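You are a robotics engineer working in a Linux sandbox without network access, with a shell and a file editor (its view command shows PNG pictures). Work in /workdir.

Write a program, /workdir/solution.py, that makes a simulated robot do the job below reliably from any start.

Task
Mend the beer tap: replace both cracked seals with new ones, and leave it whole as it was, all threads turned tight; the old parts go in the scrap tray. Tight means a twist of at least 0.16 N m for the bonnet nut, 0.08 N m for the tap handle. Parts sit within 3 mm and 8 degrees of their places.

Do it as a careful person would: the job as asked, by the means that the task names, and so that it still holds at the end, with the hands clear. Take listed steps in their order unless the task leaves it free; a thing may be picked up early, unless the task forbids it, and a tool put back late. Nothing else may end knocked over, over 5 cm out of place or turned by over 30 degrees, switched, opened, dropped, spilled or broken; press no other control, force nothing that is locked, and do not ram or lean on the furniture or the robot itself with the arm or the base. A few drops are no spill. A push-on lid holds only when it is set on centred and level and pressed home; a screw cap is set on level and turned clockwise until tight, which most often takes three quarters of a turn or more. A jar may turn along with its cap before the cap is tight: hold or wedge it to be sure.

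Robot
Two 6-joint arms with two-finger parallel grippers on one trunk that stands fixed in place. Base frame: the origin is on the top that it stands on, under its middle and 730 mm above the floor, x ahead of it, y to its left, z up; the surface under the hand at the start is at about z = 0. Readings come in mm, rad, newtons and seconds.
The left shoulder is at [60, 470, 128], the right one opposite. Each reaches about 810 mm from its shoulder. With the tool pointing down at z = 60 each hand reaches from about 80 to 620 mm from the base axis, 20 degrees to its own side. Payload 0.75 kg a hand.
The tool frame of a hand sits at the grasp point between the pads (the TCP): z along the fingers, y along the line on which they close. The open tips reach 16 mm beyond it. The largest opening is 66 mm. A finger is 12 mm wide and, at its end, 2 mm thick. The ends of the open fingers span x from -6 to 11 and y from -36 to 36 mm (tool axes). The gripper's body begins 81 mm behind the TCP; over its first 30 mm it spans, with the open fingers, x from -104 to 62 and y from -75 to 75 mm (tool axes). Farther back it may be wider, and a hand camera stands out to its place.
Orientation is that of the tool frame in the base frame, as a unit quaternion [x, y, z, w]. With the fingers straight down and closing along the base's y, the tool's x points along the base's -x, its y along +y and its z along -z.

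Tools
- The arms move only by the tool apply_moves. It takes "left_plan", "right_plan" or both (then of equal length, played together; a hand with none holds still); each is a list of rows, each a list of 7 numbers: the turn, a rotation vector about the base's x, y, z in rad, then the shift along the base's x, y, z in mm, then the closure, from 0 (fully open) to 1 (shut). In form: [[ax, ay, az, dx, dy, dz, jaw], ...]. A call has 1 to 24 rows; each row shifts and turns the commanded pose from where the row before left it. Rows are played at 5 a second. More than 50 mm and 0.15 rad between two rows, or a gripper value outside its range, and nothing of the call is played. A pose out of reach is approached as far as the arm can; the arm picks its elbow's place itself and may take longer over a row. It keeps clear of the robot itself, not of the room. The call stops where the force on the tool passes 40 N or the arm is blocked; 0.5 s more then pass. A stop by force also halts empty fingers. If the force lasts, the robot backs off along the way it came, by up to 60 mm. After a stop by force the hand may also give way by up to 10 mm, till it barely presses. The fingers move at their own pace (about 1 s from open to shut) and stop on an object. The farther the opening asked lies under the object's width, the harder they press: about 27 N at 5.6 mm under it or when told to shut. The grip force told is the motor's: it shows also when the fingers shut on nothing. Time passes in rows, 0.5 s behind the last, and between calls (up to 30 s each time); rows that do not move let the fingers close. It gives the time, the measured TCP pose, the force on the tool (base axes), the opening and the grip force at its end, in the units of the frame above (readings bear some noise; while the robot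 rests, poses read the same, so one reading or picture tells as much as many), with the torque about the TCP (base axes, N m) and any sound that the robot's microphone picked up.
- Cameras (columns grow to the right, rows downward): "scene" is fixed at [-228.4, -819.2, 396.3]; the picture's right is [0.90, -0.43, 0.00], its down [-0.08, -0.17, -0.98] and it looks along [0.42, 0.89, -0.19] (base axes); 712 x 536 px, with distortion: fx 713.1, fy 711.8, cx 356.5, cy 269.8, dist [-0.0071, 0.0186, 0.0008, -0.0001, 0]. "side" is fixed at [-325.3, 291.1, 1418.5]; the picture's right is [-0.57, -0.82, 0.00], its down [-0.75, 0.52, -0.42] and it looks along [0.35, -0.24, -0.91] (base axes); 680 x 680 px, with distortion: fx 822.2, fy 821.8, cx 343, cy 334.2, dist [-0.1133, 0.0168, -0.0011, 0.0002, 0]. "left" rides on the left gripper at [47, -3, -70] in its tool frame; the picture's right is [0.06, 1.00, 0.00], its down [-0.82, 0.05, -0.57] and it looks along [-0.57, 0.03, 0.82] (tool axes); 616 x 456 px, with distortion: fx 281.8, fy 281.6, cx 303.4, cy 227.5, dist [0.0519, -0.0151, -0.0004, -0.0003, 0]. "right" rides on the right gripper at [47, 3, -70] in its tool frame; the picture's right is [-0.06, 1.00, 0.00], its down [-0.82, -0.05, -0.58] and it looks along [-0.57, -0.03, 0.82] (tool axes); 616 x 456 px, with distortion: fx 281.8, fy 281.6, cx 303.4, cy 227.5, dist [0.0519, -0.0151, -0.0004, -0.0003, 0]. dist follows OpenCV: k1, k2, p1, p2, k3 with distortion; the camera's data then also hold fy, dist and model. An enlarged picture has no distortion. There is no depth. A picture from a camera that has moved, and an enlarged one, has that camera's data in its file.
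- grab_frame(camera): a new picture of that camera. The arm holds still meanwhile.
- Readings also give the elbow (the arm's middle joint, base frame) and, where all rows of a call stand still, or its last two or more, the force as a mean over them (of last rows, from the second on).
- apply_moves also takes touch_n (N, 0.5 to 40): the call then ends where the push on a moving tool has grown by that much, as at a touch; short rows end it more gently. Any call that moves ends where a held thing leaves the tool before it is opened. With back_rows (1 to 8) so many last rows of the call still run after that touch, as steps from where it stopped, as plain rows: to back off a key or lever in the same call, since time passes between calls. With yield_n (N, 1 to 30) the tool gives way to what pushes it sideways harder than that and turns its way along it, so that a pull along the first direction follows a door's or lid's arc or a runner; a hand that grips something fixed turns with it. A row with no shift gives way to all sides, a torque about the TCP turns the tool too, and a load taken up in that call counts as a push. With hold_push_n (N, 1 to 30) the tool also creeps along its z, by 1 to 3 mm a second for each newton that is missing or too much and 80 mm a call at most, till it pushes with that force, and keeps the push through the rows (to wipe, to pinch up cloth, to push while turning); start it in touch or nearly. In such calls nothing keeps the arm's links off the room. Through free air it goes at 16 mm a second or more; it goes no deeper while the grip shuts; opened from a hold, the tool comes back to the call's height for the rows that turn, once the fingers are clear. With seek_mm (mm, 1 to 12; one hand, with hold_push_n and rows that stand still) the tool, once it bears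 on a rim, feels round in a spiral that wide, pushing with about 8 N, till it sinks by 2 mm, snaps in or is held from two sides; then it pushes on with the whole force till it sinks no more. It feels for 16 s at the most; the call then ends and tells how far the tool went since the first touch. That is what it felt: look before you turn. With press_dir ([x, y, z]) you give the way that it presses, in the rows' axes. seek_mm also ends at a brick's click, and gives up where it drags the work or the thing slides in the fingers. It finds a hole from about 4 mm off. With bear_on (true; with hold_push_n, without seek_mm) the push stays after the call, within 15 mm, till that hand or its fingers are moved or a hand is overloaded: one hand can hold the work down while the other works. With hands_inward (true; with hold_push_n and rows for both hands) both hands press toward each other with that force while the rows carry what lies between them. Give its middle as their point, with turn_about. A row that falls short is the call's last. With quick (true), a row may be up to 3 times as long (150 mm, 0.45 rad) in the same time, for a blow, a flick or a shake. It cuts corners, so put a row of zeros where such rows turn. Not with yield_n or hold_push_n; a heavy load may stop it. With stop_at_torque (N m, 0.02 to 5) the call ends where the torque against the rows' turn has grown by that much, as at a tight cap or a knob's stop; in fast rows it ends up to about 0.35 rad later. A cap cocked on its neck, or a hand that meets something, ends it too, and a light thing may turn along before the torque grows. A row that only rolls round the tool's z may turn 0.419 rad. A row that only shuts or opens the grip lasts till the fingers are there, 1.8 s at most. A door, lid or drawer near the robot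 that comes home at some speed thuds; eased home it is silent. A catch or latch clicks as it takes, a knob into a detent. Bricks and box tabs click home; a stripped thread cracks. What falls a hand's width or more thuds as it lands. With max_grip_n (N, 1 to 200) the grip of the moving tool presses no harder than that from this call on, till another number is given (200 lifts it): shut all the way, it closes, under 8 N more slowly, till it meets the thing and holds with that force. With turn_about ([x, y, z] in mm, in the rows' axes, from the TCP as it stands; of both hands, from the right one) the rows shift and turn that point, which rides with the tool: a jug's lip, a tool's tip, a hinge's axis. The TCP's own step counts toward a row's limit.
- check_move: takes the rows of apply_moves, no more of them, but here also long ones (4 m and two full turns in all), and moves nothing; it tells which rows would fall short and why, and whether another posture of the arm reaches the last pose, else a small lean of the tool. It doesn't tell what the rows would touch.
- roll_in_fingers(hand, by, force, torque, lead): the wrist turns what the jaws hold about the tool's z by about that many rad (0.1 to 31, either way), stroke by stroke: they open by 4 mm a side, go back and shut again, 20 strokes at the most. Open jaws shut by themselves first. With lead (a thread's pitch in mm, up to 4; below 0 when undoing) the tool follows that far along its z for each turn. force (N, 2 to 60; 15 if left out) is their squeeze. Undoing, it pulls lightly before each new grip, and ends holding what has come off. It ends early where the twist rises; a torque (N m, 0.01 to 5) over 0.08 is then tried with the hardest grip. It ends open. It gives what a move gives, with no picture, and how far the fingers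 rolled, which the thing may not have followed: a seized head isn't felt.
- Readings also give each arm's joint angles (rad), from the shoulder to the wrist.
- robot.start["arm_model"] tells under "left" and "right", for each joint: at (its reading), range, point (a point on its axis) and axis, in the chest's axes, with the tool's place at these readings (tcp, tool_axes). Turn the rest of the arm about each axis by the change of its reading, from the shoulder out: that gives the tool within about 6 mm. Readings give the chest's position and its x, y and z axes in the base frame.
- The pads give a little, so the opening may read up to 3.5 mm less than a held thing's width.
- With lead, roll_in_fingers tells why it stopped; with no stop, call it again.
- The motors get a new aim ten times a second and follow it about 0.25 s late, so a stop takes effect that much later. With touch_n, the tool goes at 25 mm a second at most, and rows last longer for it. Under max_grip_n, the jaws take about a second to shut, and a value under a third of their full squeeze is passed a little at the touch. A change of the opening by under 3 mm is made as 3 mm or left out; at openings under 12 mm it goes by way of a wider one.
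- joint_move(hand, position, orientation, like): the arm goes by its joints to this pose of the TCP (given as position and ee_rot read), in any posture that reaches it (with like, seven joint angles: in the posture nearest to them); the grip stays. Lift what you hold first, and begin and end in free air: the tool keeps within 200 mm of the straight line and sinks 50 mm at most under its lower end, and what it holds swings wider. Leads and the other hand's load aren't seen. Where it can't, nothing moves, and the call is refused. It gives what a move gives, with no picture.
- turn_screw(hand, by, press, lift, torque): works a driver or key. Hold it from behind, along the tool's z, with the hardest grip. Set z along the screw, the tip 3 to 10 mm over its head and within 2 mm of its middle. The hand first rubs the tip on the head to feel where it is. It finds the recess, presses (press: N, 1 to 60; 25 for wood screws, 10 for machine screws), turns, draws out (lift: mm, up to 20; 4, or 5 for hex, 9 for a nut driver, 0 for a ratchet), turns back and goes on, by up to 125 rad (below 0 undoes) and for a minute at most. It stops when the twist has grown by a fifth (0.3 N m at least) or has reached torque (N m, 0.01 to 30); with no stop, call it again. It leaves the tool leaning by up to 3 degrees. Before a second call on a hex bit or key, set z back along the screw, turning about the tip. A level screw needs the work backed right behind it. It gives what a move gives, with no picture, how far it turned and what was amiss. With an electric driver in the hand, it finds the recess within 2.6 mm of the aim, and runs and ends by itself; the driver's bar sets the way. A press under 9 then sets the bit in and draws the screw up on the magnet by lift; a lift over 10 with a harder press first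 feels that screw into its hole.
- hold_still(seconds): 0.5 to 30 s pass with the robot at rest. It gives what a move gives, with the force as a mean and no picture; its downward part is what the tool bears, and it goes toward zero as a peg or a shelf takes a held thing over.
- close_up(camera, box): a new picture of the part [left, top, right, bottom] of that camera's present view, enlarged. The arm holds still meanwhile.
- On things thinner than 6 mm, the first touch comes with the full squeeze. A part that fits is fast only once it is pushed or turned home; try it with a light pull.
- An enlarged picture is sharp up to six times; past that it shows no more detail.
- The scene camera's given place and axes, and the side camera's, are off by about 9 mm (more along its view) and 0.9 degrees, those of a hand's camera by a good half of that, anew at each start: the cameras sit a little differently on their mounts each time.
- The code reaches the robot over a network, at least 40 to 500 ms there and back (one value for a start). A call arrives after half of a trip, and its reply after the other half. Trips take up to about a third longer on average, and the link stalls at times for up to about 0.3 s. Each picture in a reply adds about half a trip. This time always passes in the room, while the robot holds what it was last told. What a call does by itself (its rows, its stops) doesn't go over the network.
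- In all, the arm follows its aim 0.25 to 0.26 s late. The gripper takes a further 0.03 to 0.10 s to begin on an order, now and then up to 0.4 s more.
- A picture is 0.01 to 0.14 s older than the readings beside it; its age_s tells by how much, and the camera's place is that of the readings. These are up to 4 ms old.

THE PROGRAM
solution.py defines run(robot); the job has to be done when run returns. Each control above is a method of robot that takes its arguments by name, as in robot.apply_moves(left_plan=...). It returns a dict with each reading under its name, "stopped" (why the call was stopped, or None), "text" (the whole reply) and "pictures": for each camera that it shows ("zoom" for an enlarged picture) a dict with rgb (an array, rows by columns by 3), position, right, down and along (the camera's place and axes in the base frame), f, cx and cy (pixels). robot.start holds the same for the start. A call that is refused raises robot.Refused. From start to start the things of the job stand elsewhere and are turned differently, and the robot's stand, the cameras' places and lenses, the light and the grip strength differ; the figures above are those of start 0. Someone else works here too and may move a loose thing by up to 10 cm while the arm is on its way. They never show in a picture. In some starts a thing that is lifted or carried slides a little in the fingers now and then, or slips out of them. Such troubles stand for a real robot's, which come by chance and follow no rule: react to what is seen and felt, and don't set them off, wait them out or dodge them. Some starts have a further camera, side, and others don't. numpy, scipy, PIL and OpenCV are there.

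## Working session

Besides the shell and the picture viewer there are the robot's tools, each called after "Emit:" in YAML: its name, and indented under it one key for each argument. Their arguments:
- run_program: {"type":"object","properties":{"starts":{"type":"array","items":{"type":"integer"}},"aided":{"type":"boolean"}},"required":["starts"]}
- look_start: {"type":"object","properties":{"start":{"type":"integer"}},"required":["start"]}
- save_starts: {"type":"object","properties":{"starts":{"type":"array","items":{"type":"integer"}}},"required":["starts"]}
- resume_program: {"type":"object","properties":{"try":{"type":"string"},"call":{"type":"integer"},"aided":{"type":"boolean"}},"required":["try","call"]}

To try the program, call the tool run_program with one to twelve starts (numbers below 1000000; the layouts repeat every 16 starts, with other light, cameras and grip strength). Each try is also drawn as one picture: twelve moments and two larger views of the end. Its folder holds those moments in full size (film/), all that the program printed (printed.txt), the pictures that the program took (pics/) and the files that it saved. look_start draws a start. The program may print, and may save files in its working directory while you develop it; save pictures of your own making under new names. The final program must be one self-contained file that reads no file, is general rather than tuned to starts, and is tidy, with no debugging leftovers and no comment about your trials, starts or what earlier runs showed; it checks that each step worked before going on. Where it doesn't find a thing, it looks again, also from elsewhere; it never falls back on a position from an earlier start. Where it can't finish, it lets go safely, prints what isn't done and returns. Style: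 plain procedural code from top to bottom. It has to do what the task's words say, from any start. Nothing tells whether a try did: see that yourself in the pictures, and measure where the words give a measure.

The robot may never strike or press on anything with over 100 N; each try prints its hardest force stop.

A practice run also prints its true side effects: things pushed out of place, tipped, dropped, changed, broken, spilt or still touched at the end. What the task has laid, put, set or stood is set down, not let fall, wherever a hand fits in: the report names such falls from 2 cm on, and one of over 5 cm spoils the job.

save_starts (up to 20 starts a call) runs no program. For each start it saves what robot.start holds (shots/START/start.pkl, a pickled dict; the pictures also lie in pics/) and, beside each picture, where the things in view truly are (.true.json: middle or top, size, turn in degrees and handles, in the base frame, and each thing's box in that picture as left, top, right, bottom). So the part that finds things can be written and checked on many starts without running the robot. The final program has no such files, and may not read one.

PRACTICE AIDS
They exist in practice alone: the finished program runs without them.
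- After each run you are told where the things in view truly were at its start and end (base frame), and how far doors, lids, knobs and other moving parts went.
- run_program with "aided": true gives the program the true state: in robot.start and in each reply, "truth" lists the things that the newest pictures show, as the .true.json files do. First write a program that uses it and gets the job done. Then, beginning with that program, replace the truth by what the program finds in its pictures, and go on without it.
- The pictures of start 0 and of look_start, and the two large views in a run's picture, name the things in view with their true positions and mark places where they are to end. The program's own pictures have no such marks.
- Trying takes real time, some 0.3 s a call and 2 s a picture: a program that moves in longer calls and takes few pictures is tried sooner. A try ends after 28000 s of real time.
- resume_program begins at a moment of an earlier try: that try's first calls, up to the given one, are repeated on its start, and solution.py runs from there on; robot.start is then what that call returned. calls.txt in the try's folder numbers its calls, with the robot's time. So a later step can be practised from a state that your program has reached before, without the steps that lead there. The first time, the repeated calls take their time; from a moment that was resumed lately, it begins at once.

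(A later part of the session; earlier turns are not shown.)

```bash
cd /workdir && sed -n 191,410p src/e_see.py && cat src/f_plan.py
```

```text
def fit_held(job, view, part, pose):
    squashes = (0.88, 0.84, 0.92, 0.96, 1) if part.soft else (1,)
    fits = [fit_part(job, view, part, pose, [0.015, 0.05, 0.001, 3, 0.6, 3], squash) for squash in squashes]
    if max(share for _, share in fits) < 0.8:
        fits += [fit_part(job, view, part, start, [0.015, 0.04, 0.001, 1.2, 0.6, 1.2], squash)
                 for start in likely_holds(view, part, pose) for squash in squashes]
    T, share = max(fits, key=lambda fit: fit[1])  # DEV
    fit_part(job, view, part, T, play_of(0.01, 0.2), squashes[int(np.argmax([f[1] for f in fits])) % len(squashes)]); keep(view, "held %.2f" % share, part, T); view.n = len(fits)  # DEV
    return max(fits, key=lambda fit: fit[1])


def sight_held(job, hand, margin):
    """Correct how the held part sits in the fingers, which let it slide and swivel only along their faces. Tells whether it was seen."""
    part = hand.held
    view = take_view(job, hand, outline_points(part), margin)
    if part is job.lever:
        cover(view, carry(true_pose(hand), corners(np.array([[-8, -3.3, -22], [6, 3.3, 0]]))), 0, 0)
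    spin = frame(R=rot(np.arctan2(-hand.grip[0, 1], hand.grip[1, 1]) * Z))
    T, share = fit_held(job, view, part, part.pose @ spin)
    if share > 0.55:
        part.pose = T @ inv(spin)
        hand.grip = inv(part.pose) @ true_pose(hand)
    note("   in hand", round(share, 2), view.n, inv(hand.grip)[:3, 3], np.degrees(turn_between(-Z, inv(hand.grip)[:3, 2])))  # DEV
    return share > 0.55


def surface_at(job, point):
    """The height of what a loose part would rest on here: the table, the tap's plate, the block or the tray's floor."""
    heights = [top for thing, top in ((job.tap, 8), (job.block, 15), (job.tray, 4))
               if box_distance(thing.blocks[0], carry(inv(thing.pose), [*point[:2], 0.1]) * [1, 1, 0]) <= 0 and is_placed(thing)]
    return max(heights, default=0)


def middle_of(part):
    return carry(part.pose, part.bounds[0].mean(0))


def lowest_point(part, pose):
    """The point of a turned part that lies lowest; of a level one, the middle of its underside."""
    axis = pose[:3, 2]
    downhill = unit(axis * axis[2] - Z) * (abs(axis[2]) < 0.99)
    return min((pose[:3, 3] + z * axis + r * downhill for r, z, _, _ in part.lathes[0][0]), key=lambda point: point[2])


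def rest(job, hand, part):
    """Put a loose part, just seen, on what bears it. What it seemed to be above or below is an error of the hand's readings."""
    axis = part.pose[:3, 2]
    if abs(axis[2]) > 0.99:
        part.pose = frame(part.pose[:3, 3], rot(turn_between(axis, Z * np.sign(axis[2]))) @ part.pose[:3, :3])
    lowest = lowest_point(part, part.pose)
    rise = surface_at(job, lowest) - lowest[2]
    rise = np.clip(rise if abs(axis[2]) > 0.99 else min(rise, -lowest[2], key=abs), -8, 8)
    part.pose, hand.shift = raised(part.pose, rise), hand.shift + rise * Z


def resting_poses(job, part, view, uv):
    """The ways in which a part may lie with its middle at a pixel of a view."""
    for tilt in part.tilts:
        for yaw in np.radians(np.arange(0, 360, 30)) if 0 < tilt < np.pi else [0]:
            T = frame(R=rot(yaw * Z) @ rot(tilt * Y)) @ frame(-part.bounds[0].mean(0))
            lowest = lowest_point(part, T)
            height = surface_at(job, on_plane(view, uv, -lowest[2]) + lowest) - lowest[2]
            yield frame(on_plane(view, uv, height)) @ T


def sight_loose(job, hand, part):
    """Find a loose part near where it is thought to be, however it lies. Tells whether it is there."""
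    view = take_view(job, hand, middle_of(part) + 1.4 * (outline_points(part) - middle_of(part)), 50)
    T, share = fit_part(job, view, part, part.pose, play_of(0.1, 4))
    shares = [share]  # DEV
    if share < 0.8:
        spots = [spot for spot in spots_of(job, [view], part) if norm(spot - middle_of(part)) < 60]
        starts = resting_poses(job, part, view, pixels(view, min(spots, key=lambda spot: norm(spot - middle_of(part))))) if spots else []
        fits = [fit_part(job, view, part, start, play_of(0.2, 4)) for start in starts]
        shares += [f[1] for f in fits]  # DEV
        T, share = max([(T, share)] + fits, key=lambda fit: fit[1] - 0.03 * tilt_of(fit[0]))
    fit_part(job, view, part, T, play_of(0.01, 0.2)); keep(view, "loose %.2f" % share, part, T)  # DEV
    note("   loose", part.name, round(share, 2), T[:3, 3], round(np.degrees(tilt_of(T))), "".join(str(min(int(10 * s), 9)) for s in shares))  # DEV
    if share < 0.5:
        return False
    part.pose = T
    rest(job, hand, part)
    return True


# ---------------------------------------------------------------- the table from above
CELL = 2.5
TABLE = np.stack(np.meshgrid(np.arange(-120, 560, CELL), np.arange(-480, 480, CELL), [0], indexing="ij"), -1)[:, :, 0]


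def from_above(view, height):
    """A view's channels on a level plane, their change along x and y, and where that plane is seen."""
    points = TABLE + height * Z
    uv = pixels(view, points)
    seen = in_view(view, uv, 1) & (carry(inv(view.pose), points)[..., 2] > 30)
    flat = cv2.GaussianBlur(sample(view.channels, uv), (0, 0), 0.8)
    return flat, 4 * np.array(np.gradient(flat, axis=(0, 1))), cv2.erode(seen.astype(np.uint8), np.ones((5, 5))) > 0


def find_outline(views, edges, yaws):
    """The place and turn on the table at which a level outline of straight edges fits the views best, and how well."""
    maps = [from_above(view, edges[0, 2]) for view in views]
    slope = sum(change * seen[..., None] for _, change, seen in maps) / np.maximum(sum(seen for _, _, seen in maps), 1)[..., None]
    size = int(norm(edges[:, :2]).max() / CELL) + 2
    best = (frame(), -1.0)
    for yaw in yaws:
        turned, score = carry_edges(on_table(0, 0, yaw), edges), 0
        for out in np.unique(turned[:, 6:], axis=0):
            kernel = np.zeros((2 * size + 1,) * 2, np.float32)
            cells = np.round(turned[np.all(turned[:, 6:] == out, 1), :2] / CELL).astype(int) + size
            np.add.at(kernel, tuple(cells.T), 1 / len(edges))
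            evidence = np.clip(response(out[0] * slope[0] + out[1] * slope[1], out[3]) / 0.25, -0.3, 1)
            score = score + cv2.filter2D(evidence.astype(np.float32), -1, kernel, borderType=cv2.BORDER_CONSTANT)
        if score.max() > best[1]:
            best = on_table(*TABLE.reshape(-1, 3)[score.argmax(), :2], yaw), score.max()
    return best


def find_tap(job, views):
    """Find the tap in views that were taken before anything was known, and correct their poses by it. Tells whether it was found."""
    sightings = []
    for view in views:
        plate, score = find_outline([view], rectangle(-60, 60, 60, 6, GREY, CELL), np.radians(np.arange(0, 90, 5)))
        if score > 0.35:
            fits = [fit_thing(view, assembly(plate @ on_table(0, 0, yaw) @ frame(-25 * X), job.fitted), [], [0.06] * 3 + [15] * 3, 25 * X, 10)
                    for yaw in np.arange(4) * np.pi / 2]
            T, share, count = max(fits, key=lambda fit: fit[1] * fit[2])
            view.q = share, count, score, [round(f[1], 2) for f in fits]  # DEV
            if share > 0.75 and count > 100 and tilt_of(T) < 0.15:
                sightings.append((count, view, inv(T) @ view.pose))
    if not sightings:
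        return False
    best = max(sightings, key=lambda sighting: sighting[0])
    sightings = [s for s in sightings if abs(heading(s[1].pose @ inv(s[2]) @ best[2] @ inv(best[1].pose))) < 0.3]
    marks = [[0, 0, 0], [40, 0, 0], [0, 40, 0]]
    seen = np.vstack([carry(camera @ inv(view.hand.mount), marks) for _, view, camera in sightings]) @ [1, 1j, 0]
    read = np.vstack([carry(view.read, marks) for _, view, _ in sightings]) @ [1, 1j, 0]
    yaw = np.angle(np.vdot(seen - seen.mean(), read - read.mean()))
    place = read.mean() - np.exp(1j * yaw) * seen.mean()
    job.tap = make_tap(on_table(place.real, place.imag, yaw))
    for _, view, camera in sorted(sightings, key=lambda sighting: sighting[0]):
        adopt(view, job.tap.pose @ camera)
    return True


def adopt(view, camera):
    """Take this as the true pose of the view's camera, and learn from it how its hand's readings err."""
    tool = camera @ inv(view.hand.mount)
    view.pose, view.hand.shift, view.hand.twist = camera, tool[:3, 3] - view.read[:3, 3], tool[:3, :3] @ view.read[:3, :3].T


def find_tray(views):
    pose, score = find_outline(views, rectangle(-65, 65, 50, 24, RED, CELL), np.radians(np.arange(0, 180, 5)))
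    return pose if score > 0.45 else None


def on_plane(view, uv, height):
    ray = view.pose[:3, :3] @ [*((uv - view.centre) / view.f), 1]
    return view.pose[:3, 3] + ray * (height - view.pose[2, 3]) / min(ray[2], -0.05)


def spots_of(job, views, part):
    """Places on the table where something of a part's colour shows that is no other known thing; first where most views show it in its size."""
    known = [job.leaflet] + [other for other in job.parts if other is not part and (part.looks != RED or other.looks == RED)]
    if part.looks == DARK:
        known += [job.robot_body, Thing(pose=job.tap.pose, bounds=job.tap.bounds[1:])]
    if part.looks == SHINY:
        known += [job.robot_body, job.tap, job.block, job.tray]
    size, spots = part.width * max(part.width, np.ptp(part.bounds[0][:, 2])), []
    for view in views:
        brightness, warmth, redness = cv2.split(view.channels)
        like = {RED: (redness > 0.55) & (redness > 0.7 * warmth), DARK: (brightness < 0.5) & (redness < 0.55),
                SHINY: (brightness > 0.3) & (warmth < 0.3)}[part.looks] & (shaded(view, known).hidden == 0)
        _, _, stats, centres = cv2.connectedComponentsWithStats(cv2.morphologyEx(like.astype(np.uint8), cv2.MORPH_CLOSE, np.ones((5, 5))))
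        for area, uv in zip(stats[1:, cv2.CC_STAT_AREA], centres[1:]):
            point = on_plane(view, uv, 8)
            area = area * (carry(inv(view.pose), point)[2] / view.f) ** 2
            if 40 < area < 5 * size and np.all((point > TABLE[0, 0])[:2] & (point < TABLE[-1, -1])[:2]):
                spots.append((min(area / size, size / area), point))
    places = []
    for _, point in sorted(spots, key=lambda spot: -spot[0] - sum(likeness for likeness, other in spots if norm(other - spot[1]) < 16)):
        if all(norm(point - place) > 23 for place in places):
            places.append(point)
    return places


def bare_table(views):
    """For each cell of the table, how far around it bare table has been seen."""
    bare = np.zeros(TABLE.shape[:2], bool)
    for view in views:
        flat, change, seen = from_above(view, 0)
        bare |= seen & (np.abs(flat[..., 1] - 0.5) < 0.25) & (flat[..., 0] > 0.45) & (norm(norm(change).T).T < 0.22)
    return CELL * cv2.distanceTransform(bare.astype(np.uint8), cv2.DIST_L2, 5)


def map_table(job, views):
    """Place the leaflet, the tray and the block, and note where the table is bare."""
    clear = [shaded(view, [job.tap] + job.parts) for view in views]
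    edge, score = find_outline(clear, line((0, -210, 2), (0, 210, 2), -X, GREY, 168), np.radians(np.arange(-45, 46, 1.5)))
    job.dbg = [score]  # DEV
    if score > 0.3:
        job.leaflet.pose = edge @ frame(R=rot(0.63 * Y))
    tray = find_tray([shaded(view, [job.leaflet]) for view in views])
    if tray is not None:
        job.tray.pose = tray
    clear = [shaded(view, [job.leaflet, job.tray, job.robot_body]) for view in clear]
    block, score = find_outline(clear, rectangle(-60, 60, 32.5, 15, ANY, CELL), np.radians(np.arange(0, 180, 5)))
    job.dbg += [score]  # DEV
    if score > 0.3:
        job.block.pose = block
    job.bare = bare_table(clear)


# ---------------------------------------------------------------- planning
SPINS = np.radians(np.arange(0, 360, 15))
UPRIGHT, LEANS, STEEP = (0,), np.radians([0, 8, -8, 16, -16, 24, -24, 32, -32]), np.radians([45, -45, 35, -35, 55, -55, 65, -65])
DRAW = 24  # how far a closing finger draws a ring
HARD = 22  # the cost from which a grip is better avoided


def clearance(job, hand, poses, gap, skip=(), load=np.zeros((0, 3))):
    """How near the gripper, at each of these poses and with the points load in it, comes to anything."""
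    body = np.vstack([gripper_points(gap), load])
    points = np.array([carry(T, body) for T in poses])
    nearest = 5 * points[..., 2].min(1)
    others = [make_gripper(true_pose(other)) for other in job.hands if other is not hand and other.held and other.parked]
    for thing in [job.tap, job.leaflet, job.tray, job.block, job.robot_body] + job.parts + others:
        if thing not in skip:
            local = carry(inv(thing.pose), points)
            nearest = np.min([nearest] + [box_distance(box, local).min(1) for box in thing.bounds], 0)
    return nearest


def grip_on(part, spin, lean):
    """The tool's pose in a part's frame, spun about the part's axis and leant about the line on which the fingers close."""
    return frame(part.hold * Z, rot(spin * Z) @ rot(lean * Y) @ np.diag([-1.0, 1, -1])) @ frame(-np.array(part.pad))


def opening_for(part):
    return part.width + 16


def pose_costs(job, hand, part, poses, rise, gap=None):
    """How unfit each tool pose is for working on a part from rise mm above: infinite if out of reach or blocked."""
    costs = np.full(len(poses), np.inf)
    fit = [i for i, T in enumerate(poses) if in_reach(hand, T) and in_reach(hand, raised(T, rise))]
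    if fit:
        room = np.min([clearance(job, hand, [raised(poses[i], h) for i in fit], gap or opening_for(part), [part]) for h in (0, 15, rise)], 0)
        for i, free in zip(fit, room):
            elbow = joints_for(hand, as_read(hand, raised(poses[i], rise + 2 * SLACK)))[2]
            lean, yaw = lean_and_yaw(hand, poses[i])
            if free > 2.5:
                failures = sum(norm(T[:3, 3] - poses[i][:3, 3]) < 10 and norm(rotvec(T[:3, :3].T @ poses[i][:3, :3])) < 0.2 for T in job.failed)
                costs[i] = 30 / min(free, 15) + 8 * max(0.7 - elbow, 0) + 7 * norm(lean) + 0.3 * abs(wrap(yaw)) + 4 * failures
    return costs


def rise_for(job, part, pose):
    """How far a part at this pose has to be lifted to come clear."""
    if norm(pose[:2, 3] - job.tap.pose[:2, 3]) > 10:
        return 45
    tops = [outline_points(thing)[:, 2].max() for thing in [job.tap] + job.fitted if thing is not part]
    return max(max(tops) - pose[2, 3] - part.bounds[0][0, 2] + 18, 35)


def is_screened(things, eye, point):
    ray = np.linspace(point, eye, 60)[5:] + 8 * np.array([X, -X, Y, -Y])[:, None]
    return any(is_inside(thing, ray).any() for thing in things)


def best_grip(job, hand, part, goals, leans):
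    """The grip that keeps a part in sight and suits both where it lies and, spun as need be, one of its goals. Returns it with its cost.

    The lever is best gripped in line with its blade, which has the least room that way: it can't swivel across the pads.
    """
    best, screens = (None, np.inf), [thing for thing in [job.tap] + job.parts if thing is not part and part not in job.fitted]
    for lean in leans:
        grips = [grip_on(part, spin, lean) for spin in SPINS]
        costs = pose_costs(job, hand, part, [part.pose @ grip for grip in grips], rise_for(job, part, part.pose))
        costs += 6 * np.abs(np.cos(SPINS)) * (part is job.lever)
        for i in np.flatnonzero(costs < best[1]):
            costs[i] += 25 * is_screened(screens, (raised(part.pose @ grips[i], 35) @ hand.mount)[:3, 3], middle_of(part) + 5 * Z)
        if goals and costs.min() < best[1]:
            costs += pose_costs(job, hand, part, [goal @ grip for goal in goals for grip in grips], rise_for(job, part, goals[0])).min()
        if costs.min() < best[1]:
            best = grips[costs.argmin()], costs.min()
    return best


def best_hook(job, hand, ring):
    """The tool's pose in a ring's frame in which an open finger in its bore can best draw it out to where there is room, and the cost."""
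    level = frame(middle_of(ring) - 1.0 * Z)
    ways = [(level @ grip_on(ring, spin, lean), side * Y) for spin, lean, side in product(SPINS, LEANS[:7], (-1, 1))]
    costs = sum(pose_costs(job, hand, ring, [T @ frame((WIDEST / 2 + 1 + drawn) * way) for T, way in ways], 45, WIDEST) / 2
                for drawn in (0, DRAW))
    T, way = ways[costs.argmin()]
    return inv(ring.pose) @ T @ frame((WIDEST / 2 + 1) * way), costs.min()


def best_goal(job, hand, goals):
    """The first goal at which the hand can well put the held part, or else the best, spun about its axis to suit the hand."""
    best = None, np.inf
    for goal in goals:
        spun = [goal @ frame(R=rot(spin * Z)) for spin in SPINS]
        costs = pose_costs(job, hand, hand.held, [T @ hand.grip for T in spun], rise_for(job, hand.held, goal))
        if costs.min() < best[1]:
            best = spun[costs.argmin()], costs.min()
        if best[1] < 5 + 7 * tilt_of(hand.grip @ frame(R=rot(np.pi * X))):
            break
    if best[0] is None:
        raise Trouble(f"there is no way to bring the {hand.held.name} to its place")
    return best[0]


def lookout(job, hand, point, screens, asides=(0, 45)):
    """A clear pose near a point from which a hand's camera sees it past all of the screens; or None."""
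    outward = np.cross(unit([*(point[:2] - hand.shoulder[:2]), 0]), Z)
    for lean, further, aside in sorted(product((0, 0.35, 0.7), (0, 50, 100, 150), asides), key=lambda way: np.dot(way, [200, 1, 1])):
        poses = [tool_pose(point, yaw, lean * outward) @ frame([-aside, 0, -60 - further]) for yaw in sorted(wrap(SPINS[::2]), key=abs)]
        poses = [T for T in poses if in_reach(hand, T, 0.5)]
        for T, room in zip(poses, clearance(job, hand, poses, WIDEST) if poses else ()):
            if room > 15 and not is_screened(screens, (T @ hand.mount)[:3, 3], point):
                return T
    return None


def free_spots(job, part, hands, near):
    """Poses on bare table at which each of these hands has room to work on a part: near a point, but not beside a cramped seal."""
    cells, bare = TABLE[::4, ::4].reshape(-1, 3), job.bare[::4, ::4].ravel()
    room = np.min([bare + 20, norm(cells - job.tap.pose[:3, 3]) - 50, cells[:, 0] - 55], 0)
    for thing in [job.tap, job.leaflet, job.tray, job.block] + [other for other in job.parts if other is not part]:
        distance = np.min([box_distance(box, carry(inv(thing.pose), cells + 10 * Z)) for box in thing.bounds], 0)
        room = np.minimum(room, distance - 12 * (thing in job.parts or thing is job.leaflet))
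    cramped = [seal for seal in job.new if seal is not part and seal not in job.fitted and norm(middle_of(seal) - job.tap.pose[:3, 3]) < 120]
    crowding = sum(np.maximum(160 - norm(cells - middle_of(seal)), 0) for seal in cramped)
    order = np.argsort(norm(cells[:, :2] - near[:2]) - 4 * np.minimum(room, 60) + 3 * crowding)
    for cell in cells[order[room[order] > 42]]:
        poses = [frame(cell) @ grip_on(part, spin, 0) for spin in SPINS[::2]]
        if all(pose_costs(job, hand, part, poses, 45).min() < 7 for hand in hands):
            yield frame(cell)


def tray_spots(job):
    return [job.tray.pose @ frame([x, y, 4]) for y in (0, 12, -12) for x in (24, -24, 0, 36, -36)
            if all(norm(carry(job.tray.pose, [x, y, 9]) - middle_of(part)) > 34 for part in job.parts)]


def routes(hand, here, target):
    """Ways from one pose to another, as the corners between them: ever higher, and ever wider around the mast, turning early or late."""
    for bulge in (None, 50 * X, 100 * X, 60 * hand.side * Y, 150 * X, 120 * hand.side * Y):
        for height in np.arange(min(here[2, 3], target[2, 3]), 370, 15):
            a, b = (raised(end, max(height - end[2, 3], 0)) for end in (here, target))
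            if bulge is None:
                yield [a, b]
            else:
                t = np.clip(a[1, 3] / (a[1, 3] - b[1, 3] + 1e-9), 0.2, 0.8) if bulge[0] else 0.5
                yield from ([a, frame(a[:3, 3] + t * (b[:3, 3] - a[:3, 3]) + bulge, end[:3, :3]), b] for end in (b, a))


def travel(job, hand, target):
    """Go up, across and down to a pose, no higher than it takes to stay clear. The other hand makes way first."""
    for other in job.hands:
        if other is not hand and not other.parked:
            park(job, other)
    here, best = true_pose(hand), None
    load = carry(inv(here), outline_points(hand.held)) if hand.held else np.zeros((0, 3))
    for route in routes(hand, here, target):
        poses = route[:1] + [T for a, b in zip(route, route[1:]) for T in poses_between(hand, a, b, 15)]
        places = np.array(poses)[:, :2, 3]
        enough = np.minimum(20, 2.5 + 0.3 * np.minimum(norm(places - places[0]), norm(places - places[-1])))
        spare = clearance(job, hand, [raised(T, -SLACK) for T in poses], hand.gap, [hand.held], load) - enough
        merit = min(spare.min(), 0) - 100 * np.mean([not in_reach(hand, T, 0.25) for T in poses])
        if best is None or merit > best[0] + 1:
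            best = merit, route
        if merit > -1:
            break
    route = best[1]
    note("   travel", hand.name, target[:3, 3], "via", np.array(route)[:, 2, 3], "merit", best[0])  # DEV
    hand.parked = False
    straight_up = raised(sent_pose(hand), route[0][2, 3] - here[2, 3])
    stopped = steer(job, hand, [straight_up, straight_up] + route[1:] + [route[-1], target])
    if stopped:
        raise Trouble(f"the {hand.name} arm was stopped on its way: {stopped}")


def park(job, hand):
    travel(job, hand, tool_pose([230, hand.side * 360, 200], 0))
    hand.parked = True
```

```bash
cd /workdir && sed -n 1,330p src/g_job.py
```

```text
# ---------------------------------------------------------------- looking for things
SWEEPS = (0, -1.3, 1.3)


def seat_of(job, part):
    return raised(job.tap.pose, part.seat)


def note_fitted(job, part, fitted):
    job.fitted = [other for other in job.fitted if other is not part] + [part] * fitted


def note_seated(job, part):
    part.pose = seat_of(job, part)
    note_fitted(job, part, True)


def is_seated(job, part):
    return part in job.fitted and norm(middle_of(part) - carry(seat_of(job, part), part.bounds[0].mean(0))) < 3 and tilt_of(part.pose) < 0.12


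def is_scrapped(job, part):
    return box_distance(job.tray.blocks[0], carry(inv(job.tray.pose), middle_of(part) * [1, 1, 0])) <= 0 and middle_of(part)[2] < 25


def look_at(job, hand, part):
    """Correct the hand's pose by the tap, then the part's. Tells whether the part is about where it is thought to be."""
    sight_tap(job, hand)
    if part not in job.fitted:
        return sight_loose(job, hand, part)
    return sight_part(job, hand, part, play_of(0.06, 2)) if part.askew is None else sight_askew(job, hand, part)


def inspect(job, part):
    """Go and look at a part with a free hand; at one on the tap, if need be, with both. Tells whether it is there."""
    point, fitted = carry(part.pose, part.hold * Z), part in job.fitted
    for hand in sorted(free_hands(job), key=lambda hand: norm(hand.shoulder - point)):
        pose = lookout(job, hand, point, [], [0]) if fitted else lookout(job, hand, point, [job.tap] + job.fitted)
        if pose is not None:
            open_jaws(job, hand, WIDEST)
            travel(job, hand, pose)
            seen = look_at(job, hand, part)
            if seen or not fitted:
                return seen
    return False


def sweep(job, yaw):
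    """Views of the whole table from high above it."""
    views = []
    for hand in job.hands:
        for x in (50, 140, 230, 320):
            travel(job, hand, tool_pose([x, hand.side * 170, 335], hand.side * yaw))
            hand.calibrated = hand.calibrated or calibrate_camera(job, hand)
            views.append(shaded(take_view(job, hand), [hand.held] if hand.held else []))
    return views


def steady(job, views):
    """Correct the poses of views by the tap, where they show it."""
    for view in views:
        view.pose = frame(view.read[:3, 3] + view.hand.shift, view.hand.twist @ view.read[:3, :3]) @ view.hand.mount
        if not correct_by_tap(job, view, 1.5):
            correct_by_tap(job, view, 4)
    return views


def try_spots(job, part, views):
    """Inspect the places where views show something like a loose part. Tells whether it was found."""
    for spot in spots_of(job, views, part)[:5]:
        note("   spot", spot)  # DEV
        part.pose = frame(spot * [1, 1, 0])
        if inspect(job, part):
            return True
    part.pose = NOWHERE
    return False


def find(job, part):
    """Look for a part where it was last, on the tap or off it, and then all over the table."""
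    note("FIND", part.name)  # DEV
    last = middle_of(part)
    if is_placed(part):
        if norm(last[:2] - job.tap.pose[:2, 3]) < 25:
            note_seated(job, part)
            if inspect(job, part):
                return
        note_fitted(job, part, False)
        part.pose = frame([*last[:2], surface_at(job, last)])
        if inspect(job, part):
            return
    part.pose = NOWHERE
    for yaw in SWEEPS:
        views = steady(job, sweep(job, yaw))
        map_table(job, views)
        if try_spots(job, part, views):
            return
    raise Trouble(f"the {part.name} can't be found")


def find_tray_again(job, hand):
    """Look down on the tray; if it isn't there any more, look all over the table."""
    for yaw in (None, *SWEEPS):
        if yaw is not None:
            map_table(job, steady(job, sweep(job, yaw)))
        pose = lookout(job, hand, job.tray.pose[:3, 3] + 90 * Z, []) if is_placed(job.tray) else None
        if pose is not None:
            travel(job, hand, pose)
            view = take_view(job, hand)
            seen = find_tray([view])
            note("   tray", seen is not None and seen[:3, 3] - job.tray.pose[:3, 3]); keep(view, "tray", job.tray, seen)  # DEV
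            if seen is not None:
                job.tray.pose = seen
                return
    raise Trouble("the scrap tray can't be found")


def survey(job, _):
    """Find the tap, what stands around it, and both new seals."""
    for yaw in SWEEPS:
        views = sweep(job, yaw)
        if all(hand.calibrated for hand in job.hands) and find_tap(job, views):
            break
    else:
        raise Trouble("the tap can't be found")
    for part in job.fitted:
        part.pose = seat_of(job, part)
    map_table(job, steady(job, views))
    for seal in job.new:
        if not try_spots(job, seal, views):
            find(job, seal)
    note("SURVEY", job.tap.pose[:3, 3], np.degrees(heading(job.tap.pose)), [s.pose[:2, 3].round() for s in job.new])  # DEV


# ---------------------------------------------------------------- taking and placing
def approach(job, hand, part, gap, plan):
    """Bring the open fingers just over a part, by sight. plan() gives the tool's pose in the part's frame, and its cost. Returns where that is."""
    open_jaws(job, hand, max(gap, 50))
    for _ in range(4):
        grip, cost = plan()
        if np.isinf(cost):
            raise Trouble(f"the {hand.name} hand can't get at the {part.name}")
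        rise = max(outline_points(part)[:, 2].max() + 30 - (part.pose @ grip)[2, 3], 35)
        note("   grip", cost, np.degrees(np.r_[lean_and_yaw(hand, part.pose @ grip)]))  # DEV
        job.last_grip = part.pose @ grip
        travel(job, hand, raised(part.pose @ grip, rise))
        before = part.pose
        if not look_at(job, hand, part):
            raise Trouble(f"the {part.name} isn't where it was")
        if norm(part.pose[:3, 3] - before[:3, 3]) < 6 and norm(part.pose[:3, 2] - before[:3, 2]) < 0.12:
            part.pose = frame(part.pose[:3, 3], rot(turn_between(before[:3, 2], part.pose[:3, 2])) @ before[:3, :3])
            break
    else:
        raise Trouble(f"the {part.name} can't be made out")
    open_jaws(job, hand, gap)
    steer(job, hand, [raised(part.pose @ grip, rise)], 15)
    settle(job, hand, raised(part.pose @ grip, 10), part.pad[2], 2)
    if part in job.fitted:
        sight_tap(job, hand)
    sight_part(job, hand, part, play_of(0.02, 1.5))
    return part.pose @ grip


def take(job, hand, part, goals, leans):
    """Grip a part so that it can be brought to one of the goals."""
    note("TAKE", hand.name, part.name)  # DEV
    pose = approach(job, hand, part, opening_for(part), lambda: best_grip(job, hand, part, goals, leans))
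    settle(job, hand, pose, part.pad[2])
    if part in job.old + job.new:
        pinch(job, hand, part, pose)
    else:
        shut_jaws(job, hand)
    note("   gap", hand.gap)  # DEV
    if not part.width - 6.5 < hand.gap < part.width + 2:
        raise Trouble(f"the fingers missed the {part.name}")
    clasp(hand, part)


def hook_out(job, ring):
    """Get a ring out of a place that is too narrow to grip it in: dip one fingertip in its bore, and draw it along by closing the hand.

    The finger then goes back a little, so that a ring that has tipped lies flat again and doesn't cling to it.
    """
    hand = min(free_hands(job), key=lambda hand: best_hook(job, hand, ring)[1])
    note("HOOK", hand.name)  # DEV
    start = approach(job, hand, ring, WIDEST, lambda: best_hook(job, hand, ring))
    lower(job, hand, start, ring.pad[2], 10, 0, np.inf)
    for gap in (6, 24, 18):
        open_jaws(job, hand, gap)
    ring.pose = frame(DRAW * unit((start[:3, 3] - middle_of(ring)) @ start[:3, 1] * start[:3, 1])) @ ring.pose
    steer(job, hand, [raised(start, 50)], 10)
    open_jaws(job, hand, WIDEST)
    if not look_at(job, hand, ring):
        raise Trouble(f"the {ring.name} hasn't followed the finger")


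def check_held(job, hand):
    """Make sure that the held part is still in the fingers. Tells whether it was seen there, not just felt."""
    part = hand.held
    if hand.gap > part.width - 7:
        if sight_held(job, hand, 30) or sight_held(job, hand, 80):
            return True
        if squeeze_felt(job, hand) > 0.8:
            return False
    hand.held = None
    raise Trouble(f"the {part.name} isn't in the fingers")


def lift(job, hand):
    """Lift the held part clear of where it sat."""
    part = hand.held
    height = hand.read[2, 3]
    if steer(job, hand, [raised(true_pose(hand), rise_for(job, part, part.pose) + SLACK)], 10) and hand.read[2, 3] < height + 15:
        raise Trouble(f"the {part.name} doesn't come free")
    note_fitted(job, part, False)
    check_held(job, hand)


def let_go(job, hand, part):
    open_jaws(job, hand, part.width + 12)
    here = true_pose(hand)
    steer(job, hand, [raised(here, max(outline_points(part)[:, 2].max() + 30 - here[2, 3], 25) + SLACK)], 15)


def bring_over(job, hand, goal, higher=0):
    """Carry the held part over its goal, and look at it and at the tap. Tells whether both were seen."""
    for _ in range(3):
        above = raised(goal, rise_for(job, hand.held, goal) + higher) @ hand.grip
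        travel(job, hand, above)
        settle(job, hand, above, within=2.5)
        grip, seen = hand.grip, check_held(job, hand)
        if np.isinf(pose_costs(job, hand, hand.held, [goal @ hand.grip], 20, hand.held.width + 12)[0]):
            raise Trouble(f"the {hand.held.name} sits badly in the fingers")
        if norm(rotvec(grip[:3, :3].T @ hand.grip[:3, :3])) < 0.08:
            return sight_tap(job, hand) and seen
    return False


def foot_in(hand):
    """How far along the tool's z the lowest end of the held part lies."""
    return carry(inv(hand.grip), hand.held.bounds[0][0, 2] * Z)[2]


def lower(job, hand, target, tip, height, force, slack):
    """Line the tool up at a height over a pose, and lower it till it bears with force or, without one, is there.

    Where it catches more than slack above that pose, it is moved round in a small circle or two. Tells whether it got down.
    """
    settle(job, hand, raised(target, height), tip, 0.5 if height > 8 else 1.5)
    free, catches = hand.push, []
    while height > -18:
        above, load = true_pose(hand)[2, 3] - target[2, 3], hand.push - free
        note("   down", height, carry(true_pose(hand), tip * Z) - carry(target, tip * Z), load)  # DEV
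        if above < slack and (load > (force or 4) or not force and above < 0.7):
            return True
        if above < slack or load < 3:
            height -= 3 if above > 5 else 1.5
            steer(job, hand, [raised(target, height)], 4)
            continue
        catches.append(above)
        radius = 1 + sum(abs(catch - above) < 2 for catch in catches)
        if radius > 3:
            break
        steer(job, hand, [frame([radius * np.cos(a), radius * np.sin(a), height]) @ target for a in np.arange(14) * 0.5] + [raised(target, height)])
    return False


def line_up(job, hand, goal):
    if not any(bring_over(job, hand, goal, higher) for higher in (0, 12, 25)):
        raise Trouble(f"the {hand.held.name} can't be lined up with the tap")


def insert(job, hand, goal, height, force):
    """Bring the held part down on the tap from a height over its goal. If it catches, it is lifted and tried a little to one side."""
    for aside in ((0, 0), (0.7, 0), (-0.7, 0), (0, 1), (0, -1), (1.4, 0), (-1.4, 0)):
        if lower(job, hand, frame(job.tap.pose[:3, :2] @ aside) @ goal @ hand.grip, foot_in(hand), height, force, 4.5):
            return
        lift(job, hand)
        line_up(job, hand, goal)
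    raise Trouble(f"the {hand.held.name} doesn't go down into its place")


def set_down(job, hand, goals):
    """Stand the held part on the table or in the tray. A seal, or a part gripped very low, is let go just above it."""
    part = hand.held
    tips = carry(hand.grip, np.vstack([finger_points(opening_for(part), side) for side in (-1, 1)]))
    drop = max(4 - tips[:, 2].min(), 3 * (part in job.old + job.new))
    goal = best_goal(job, hand, (raised(goal, drop) for goal in goals))
    note("SET DOWN", hand.name, hand.held.name, goal[:3, 3], drop)  # DEV
    bring_over(job, hand, goal)
    lower(job, hand, goal @ hand.grip, foot_in(hand), 8, 0 if drop else 4, np.inf)
    part.pose = frame([*part.pose[:2, 3], goal[2, 3] - drop], goal[:3, :3])
    let_go(job, hand, part)
    if not look_at(job, hand, part):
        raise Trouble(f"the {part.name} isn't where it was put")


def put_aside(job, hand):
    set_down(job, hand, islice(free_spots(job, hand.held, [hand], job.tap.pose[:3, 3] + hand.side * 60 * Y), 60))


def free_hands(job):
    return [hand for hand in job.hands if not hand.held]


def best_hand(job, hands, part, goals, leans):
    """Which of these hands can best bring a part to one of its goals, and at what cost."""
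    return min(((hand, best_grip(job, hand, part, goals, leans)[1] + 0.3 * hand.side) for hand in hands), key=lambda choice: choice[1])


def make_ready(job, hands, part, goals, leans):
    """See to it that one of these hands can bring a part to one of its goals. Returns that hand.

    If need be, the part is first hooked out of a narrow place, stood up, or moved to where both hands reach it.
    """
    for attempt in range(5):
        hand, cost = best_hand(job, hands, part, goals, leans)
        note("   ready?", hand.name, cost)  # DEV
        if cost < HARD + 10 * attempt or part in job.fitted and cost < np.inf:
            return hand
        spots = list(islice(free_spots(job, part, hands[-1:] + free_hands(job), (job.tap.pose[:3, 3] + part.pose[:3, 3]) / 2), 8))
        ways = LEANS if tilt_of(part.pose) < 0.9 else STEEP
        helper, cost = best_hand(job, free_hands(job), part, spots[:1], ways)
        if cost > HARD + 10 * attempt and part in job.old + job.new and part not in job.fitted and tilt_of(part.pose) < 0.9:
            hook_out(job, part)
        else:
            take(job, helper, part, spots[:1], ways)
            lift(job, helper)
            set_down(job, helper, spots)
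    raise Trouble(f"there is no way to get at the {part.name}")
```

```bash
cd /workdir && sed -n 331,645p src/g_job.py; cat harness.py; cat off.py
```

```text
def fetch(job, hands, part, goals, leans):
    """Pick a part up with the hand that can best bring it to one of its goals. Returns that hand."""
    hand = make_ready(job, hands, part, goals, leans)
    take(job, hand, part, goals, leans)
    lift(job, hand)
    return hand


# ---------------------------------------------------------------- threads
STROKE, STROKE_RISE = 5.6, 1.2


def roll(job, hand, angle, step=0.4, **options):
    """Turn the tool about its own axis, clockwise from above if angle is positive."""
    n = int(abs(angle) / step) + 1
    return play(job, hand, [hand.aim @ frame(R=rot(angle * (i + 1) / n * Z)) for i in range(n)], **options)


def roll_to(job, hand, wrist, **options):
    return roll(job, hand, wrist - joints_for(hand, hand.aim)[5], **options)


def regrip(job, hand, part, wrist, height):
    """Let go of a part that stands about this high on its thread, roll the wrist back and grip it again."""
    open_jaws(job, hand, part.width + 10)
    part.pose = raised(seat_of(job, part), np.clip(height, 0, part.thread))
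    roll_to(job, hand, wrist)
    sunk = part.pose[2, 3] + part.hold - true_pose(hand)[2, 3]
    if abs(sunk) > 2:
        play(job, hand, [raised(hand.aim, 15), raised(hand.aim, 15), raised(hand.aim, 0.7 * sunk)])
    note("   regrip", sunk, part.pose[2, 3] + part.hold - true_pose(hand)[2, 3], true_pose(hand)[:2, 3] - part.pose[:2, 3])  # DEV
    shut_jaws(job, hand)
    clasp(hand, part)


def comes_off(job, hand):
    """Pull at the held part. If its thread holds, the hand goes back."""
    aim, height = hand.aim, hand.read[2, 3]
    for pull in (8, 10, 12, 15, 18, 21, 25):
        stopped = play(job, hand, [raised(aim, pull)] * 3)
        note("   pull", pull, hand.read[2, 3] - height, hand.push, hand.gap)  # DEV
        if hand.read[2, 3] - height > 7:
            return True
        if stopped or hand.push < -15:
            break
    play(job, hand, [aim] * 2)
    return False


def turn_tight(job, hand, part):
    """One clockwise stroke. Tells whether the part came to the end of its thread and has borne well over the twist asked."""
    if not roll_to(job, hand, STROKE / 2 - 0.2, step=0.3, stop_at_torque=part.tight):
        return False
    twists = []
    for _ in range(6):
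        roll(job, hand, 0.06)
        twists.append(hand.moment)
    note("   twists", np.array(twists) * 100)  # DEV
    return np.median(twists[-3:]) > part.tight + 0.15


def ease_back(job, hand):
    """Tightening the handle has sprung the lever past the end of its play: turn both back to the middle of it."""
    start, back = hand.read, 0.045 + 0.42 * np.clip(hand.moment, 0.2, 0.55)
    for _ in range(14):
        roll(job, hand, -0.04)
        note("   ease", back, rotvec(hand.read[:3, :3] @ start[:3, :3].T)[2], hand.moment)  # DEV
        if rotvec(hand.read[:3, :3] @ start[:3, :3].T)[2] > back:
            break


# ---------------------------------------------------------------- the steps
def unscrew(job, part):
    if part not in job.fitted:
        return
    hand, _ = best_hand(job, job.hands, part, [], UPRIGHT)
    take(job, hand, part, [], UPRIGHT)
    for stroke in range(12):
        if comes_off(job, hand):
            break
        regrip(job, hand, part, STROKE / 2, stroke * STROKE_RISE)
        roll_to(job, hand, -STROKE / 2, **({"stop_at_torque": 0.45} if stroke else {}))
    else:
        raise Trouble(f"the {part.name} doesn't come off")
    roll_to(job, hand, joints_for(hand, hand.aim)[0])
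    lift(job, hand)
    put_aside(job, hand)


def scrap(job, seal):
    hand = job.hands[1]
    if is_scrapped(job, seal):
        return
    find_tray_again(job, hand)
    fetch(job, [hand], seal, tray_spots(job)[:5], LEANS)
    set_down(job, hand, tray_spots(job))
    if not is_scrapped(job, seal):
        raise Trouble(f"the {seal.name} isn't in the tray")


def lay_ready(job, seal):
    """Choose the seal that goes under the lever, one that the lever hems in if there is such, and see to it that the right hand can get it."""
    left, right = job.hands
    other, seat = job.new[1], [seat_of(job, seal)]
    hemmed_in = [best_hand(job, job.hands, spare, seat, LEANS)[1] > HARD for spare in job.new]
    lever_pose, job.lever.pose = job.lever.pose, NOWHERE
    costs = [best_grip(job, right, spare, seat, LEANS)[1] for spare in job.new]
    job.lever.pose = lever_pose
    note("   right costs", costs, hemmed_in)  # DEV
    if min(costs) > HARD:
        costs = [100 + best_grip(job, left, spare, [], LEANS)[1] for spare in job.new]
    first = np.argmin([cost - HARD * (cost <= HARD and stuck) for cost, stuck in zip(costs, hemmed_in)])
    if first:
        seal.pose, other.pose = other.pose, seal.pose
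    if costs[first] > HARD:
        make_ready(job, [right], seal, seat, LEANS)


def draw_lever(job, lever):
    left = job.hands[0]
    if lever in job.fitted:
        take(job, left, lever, [], LEANS)
        lift(job, left)
    park(job, left)


def leave_in_seat(job, hand, part):
    """Let go of a part on the tap and look at it."""
    note_seated(job, part)
    let_go(job, hand, part)
    if not look_at(job, hand, part):
        raise Trouble(f"the {part.name} isn't on the tap")


def put_seal_on(job, seal, height):
    hand = fetch(job, free_hands(job), seal, [seat_of(job, seal)], LEANS)
    goal = best_goal(job, hand, [seat_of(job, seal)])
    line_up(job, hand, goal)
    insert(job, hand, goal, height, 0)
    leave_in_seat(job, hand, seal)


def centre_seal(job, hand, seal):
    """Close the fingers lightly round the neck's axis, crosswise to how they stand, so that a perched seal drops round the spigot."""
    poses = [seat_of(job, seal) @ grip_on(seal, spin, 0) for spin in SPINS]
    crosswise = np.array([abs(T[:3, 1] @ true_pose(hand)[:3, 1]) for T in poses])
    pose = poses[np.argmin(pose_costs(job, hand, seal, poses, 0) + 20 * crosswise)]
    note("CENTRE", np.degrees(lean_and_yaw(hand, pose)[1]))  # DEV
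    open_jaws(job, hand, opening_for(seal))
    travel(job, hand, raised(pose, 20))
    settle(job, hand, raised(pose, 10), seal.pad[2], 2)
    sight_tap(job, hand)
    settle(job, hand, pose, seal.pad[2], 0.8)
    open_jaws(job, hand, seal.width - 1)
    leave_in_seat(job, hand, seal)


def fit_lower_seal(job, seal):
    if seal not in job.fitted:
        put_seal_on(job, seal, 9)
    for _ in range(4):
        centre_seal(job, free_hands(job)[-1], seal)
        if is_seated(job, seal):
            return
    raise Trouble(f"the {seal.name} doesn't drop into its seat")


def fit_upper_seal(job, seal):
    if not is_seated(job, seal):
        put_seal_on(job, seal, 44)
    if not is_seated(job, seal):
        raise Trouble(f"the {seal.name} isn't in its seat")


def fit_lever(job, lever):
    goal, seal = seat_of(job, lever), job.new[0]
    if not is_seated(job, lever):
        hand = next((hand for hand in job.hands if hand.held is lever), None) or fetch(job, job.hands, lever, [goal], LEANS)
        line_up(job, hand, goal)
        if not sight_askew(job, hand, seal):
            find(job, seal)
            fit_lower_seal(job, seal)
            line_up(job, hand, goal)
        note_seated(job, seal)
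        insert(job, hand, goal, 31, 3)
        leave_in_seat(job, hand, lever)
    if not is_seated(job, lever):
        raise Trouble("the lever isn't in its seat")


def screw_on(job, part):
    goal = raised(seat_of(job, part), part.thread)
    if part in job.fitted:
        hand, _ = best_hand(job, job.hands, part, [], UPRIGHT)
        take(job, hand, part, [], UPRIGHT)
        regrip(job, hand, part, -STROKE / 2, part.thread)
    else:
        hand = fetch(job, job.hands, part, [goal], UPRIGHT)
        goal = goal @ frame(R=rot((joints_for(hand, as_read(hand, goal @ hand.grip))[5] + STROKE / 2) * Z))
        line_up(job, hand, goal)
        insert(job, hand, goal, 34 if part is job.nut else 11, 5)
    for stroke in range(10):
        if turn_tight(job, hand, part):
            break
        if stroke == 0 and comes_off(job, hand):
            raise Trouble(f"the {part.name} doesn't catch its thread")
        note_fitted(job, part, True)
        regrip(job, hand, part, -STROKE / 2, part.thread - (stroke + 1) * STROKE_RISE)
    else:
        raise Trouble(f"the {part.name} doesn't get tight")
    if part is job.handle:
        ease_back(job, hand)
    leave_in_seat(job, hand, part)
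    if not is_seated(job, part):
        unscrew(job, part)
        raise Trouble(f"the {part.name} got tight short of its seat")


# ---------------------------------------------------------------- the job
def begin(robot):
    job = SimpleNamespace(robot=robot, hands=[make_hand(robot, "left", 1), make_hand(robot, "right", -1)], robot_body=make_robot(),
                          tap=make_tap(NOWHERE), leaflet=make_leaflet(), tray=make_tray(), block=make_block(),
                          handle=make_handle(), nut=make_nut(), lever=make_lever(), last_grip=NOWHERE, failed=[])
    job.old = [make_seal("lower cracked seal", DARK, NECK_TOP), make_seal("upper cracked seal", DARK, NECK_TOP + 20)]
    job.new = [make_seal("lower new seal", RED, NECK_TOP), make_seal("upper new seal", RED, NECK_TOP + 20)]
    job.fitted = [job.handle, job.nut, job.lever] + job.old
    job.parts = job.fitted + job.new
    take_readings(job, robot.start)
    for hand in job.hands:
        swing_to(job, hand, tool_pose([200, hand.side * 380, 340], 0))
        hand.parked = True
    return job


def steps_of(job):
    return [("find the tap and the new seals", survey, None),
            ("unscrew the tap handle", unscrew, job.handle),
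            ("unscrew the bonnet nut", unscrew, job.nut),
            ("scrap the upper cracked seal", scrap, job.old[1]),
            ("lay a new seal ready", lay_ready, job.new[0]),
            ("draw the lever out", draw_lever, job.lever),
            ("scrap the lower cracked seal", scrap, job.old[0]),
            ("fit the lower new seal", fit_lower_seal, job.new[0]),
            ("put the lever back", fit_lever, job.lever),
            ("fit the upper new seal", fit_upper_seal, job.new[1]),
            ("screw the bonnet nut tight", screw_on, job.nut),
            ("screw the tap handle tight", screw_on, job.handle)]


def back_off(job, hand):
    """Open a hand where it stands, and raise it."""
    open_jaws(job, hand, hand.gap + 12)
    steer(job, hand, [raised(true_pose(hand), np.clip(300 - hand.read[2, 3], 0, 50))], 15)


def recover(job, part):
    """After a mishap, get the hands clear, and find out where the part in work is."""
    for hand in job.hands:
        if hand.held in job.fitted or not hand.held and not hand.parked:
            back_off(job, hand)
        elif part and hand.held is part:
            lift(job, hand)
            if part is not job.lever:
                put_aside(job, hand)
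            return
    if part:
        find(job, part)


def persist(job, step, part):
    """Do a step, and after a mishap do it again, if possible with another grip."""
    for attempt in range(6):
        try:
            if attempt:
                recover(job, part)
            return step(job, part)
        except (Trouble, job.robot.Refused) as trouble:
            note("TROUBLE", trouble)  # DEV
            print(f"Mishap: {trouble}.")
            job.failed.append(job.last_grip)
            last = trouble
    raise last


def give_up(job):
    """Put down what the hands carry, and take them away."""
    for hand in job.hands:
        try:
            if hand.held and hand.held not in job.fitted:
                lift(job, hand)
                put_aside(job, hand)
        except (Trouble, job.robot.Refused) as trouble:
            print(f"Mishap: {trouble}.")
        back_off(job, hand)


def run(robot):
    job = begin(robot)
    to_do = steps_of(job)
    try:
        while to_do:
            persist(job, *to_do[0][1:])
            to_do.pop(0)
        for hand in job.hands:
            park(job, hand)
        print("The tap is mended.")
    except (Trouble, job.robot.Refused) as trouble:
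        print(f"Stopped: {trouble}. Not done: {', '.join(name for name, _, _ in to_do) or 'take the hands away'}.")
        give_up(job)
import sys,pickle,traceback,json,os
import dev,devlog,tap
from devlog import note
def run(robot,first=0,last=99,resume=None,extra=None):
    robot=dev.Rec(robot); robot.base=0; devlog.ROBOT[0]=robot; devlog.ON[0]=True
    tap.print=lambda *a: None
    try:
        if resume and '*' in resume:
            import glob,re
            def far(f):
                j=pickle.load(open(f,'rb'))[0]
                return sum(tap.norm(h.read[:3,3]-robot.start[h.name+'_position']) for h in j.hands)
            f=min(glob.glob(f'/workdir/runs/{resume}/job*.pkl'),key=far); resume=f.split('/')[-2]; n=last-first; first=int(re.findall(r'job(\d+)',f)[0]); last=first+n
            print('resumed',resume,first,round(far(f),1))
        if resume:
            job,robot.base=pickle.load(open(f'/workdir/runs/{resume}/job{first}.pkl','rb')); job.robot=robot; refresh(job)
        else: job=tap.begin(robot)
        steps=tap.steps_of(job)
        for i,(name,step,part) in list(enumerate(steps))[first:last]:
            note('==',i,name); tap.persist(job,step,part); truth(robot)
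            job.robot=None; pickle.dump((job,devlog.ncalls()),open(f'job{i+1}.pkl','wb')); job.robot=robot
        if extra: extra(job)
        elif last>len(steps):
            for h in job.hands: tap.park(job,h)
        print('done',devlog.ncalls())
    except Exception as e:
        note(traceback.format_exc()); print(devlog.ncalls(),[l for l in devlog.LINES if ' == ' in l[:9]][-1:],repr(e), '' if isinstance(e,tap.Trouble) else traceback.format_exc()[-600:])
    finally:
        print(' | '.join(l.replace('TROUBLE the','') for l in devlog.LINES if 'TROUBLE' in l[:14])[:400])
        robot.save(); devlog.flush()
def truth(robot):
    for n,k,r in robot.log[::-1]:
        if r.get('truth') and n=='close_up':
            note('   TRUTH',str([(t['name'][-6:],*map(int,t['centre']),int(t['yaw']),t.get('tilt')) for t in r['truth'] if 'centre' in t and any(x in t['name'] for x in('handle','lever','nut','seal'))]).replace(', ',',').replace("'",'')); return

def refresh(job):
    class R:
        start={'pictures':{h:{'f':1,'cx':1,'cy':1,'rgb':tap.np.zeros((1,1,3))} for h in('left','right')}}
    tr,sw=tap.take_readings,tap.swing_to; tap.take_readings=tap.swing_to=lambda *a:None
    new=tap.begin(R); tap.take_readings,tap.swing_to=tr,sw
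    things=lambda j:[j.tap,j.tray,j.block,j.leaflet,j.robot_body]+j.parts
    for a,b in zip(things(job),things(new)):
        vars(a).update({**vars(b),'pose':tap.NOWHERE if a.pose[2,3]<-1000 else a.pose})
    for k,v in vars(new).items(): vars(job).setdefault(k,v)
    for a,b in zip(job.hands,new.hands):
        for k,v in vars(b).items(): vars(a).setdefault(k,v)
        a.calibrated=True
import pickle,harness,tap,numpy as np
from tap import *
np.set_printoptions(precision=1,suppress=True,linewidth=200)
def getjob(run,i):
    job,_=pickle.load(open(f'runs/{run}/job{i}.pkl','rb')); harness.refresh(job); return job
def blockers(job,T,gap,skip=()):
    P=carry(T,gripper_points(gap)); o={'table':5*P[:,2].min()}
    for t in [job.tap,job.leaflet,job.tray,job.block,job.robot_body]+job.parts:
        if t not in skip:
            for k,b in enumerate(t.bounds): o[t.name+str(k)]=box_distance(b,carry(inv(t.pose),P)).min()
    return [(k,round(float(v),1)) for k,v in sorted(o.items(),key=lambda x:x[1])[:3]]
```

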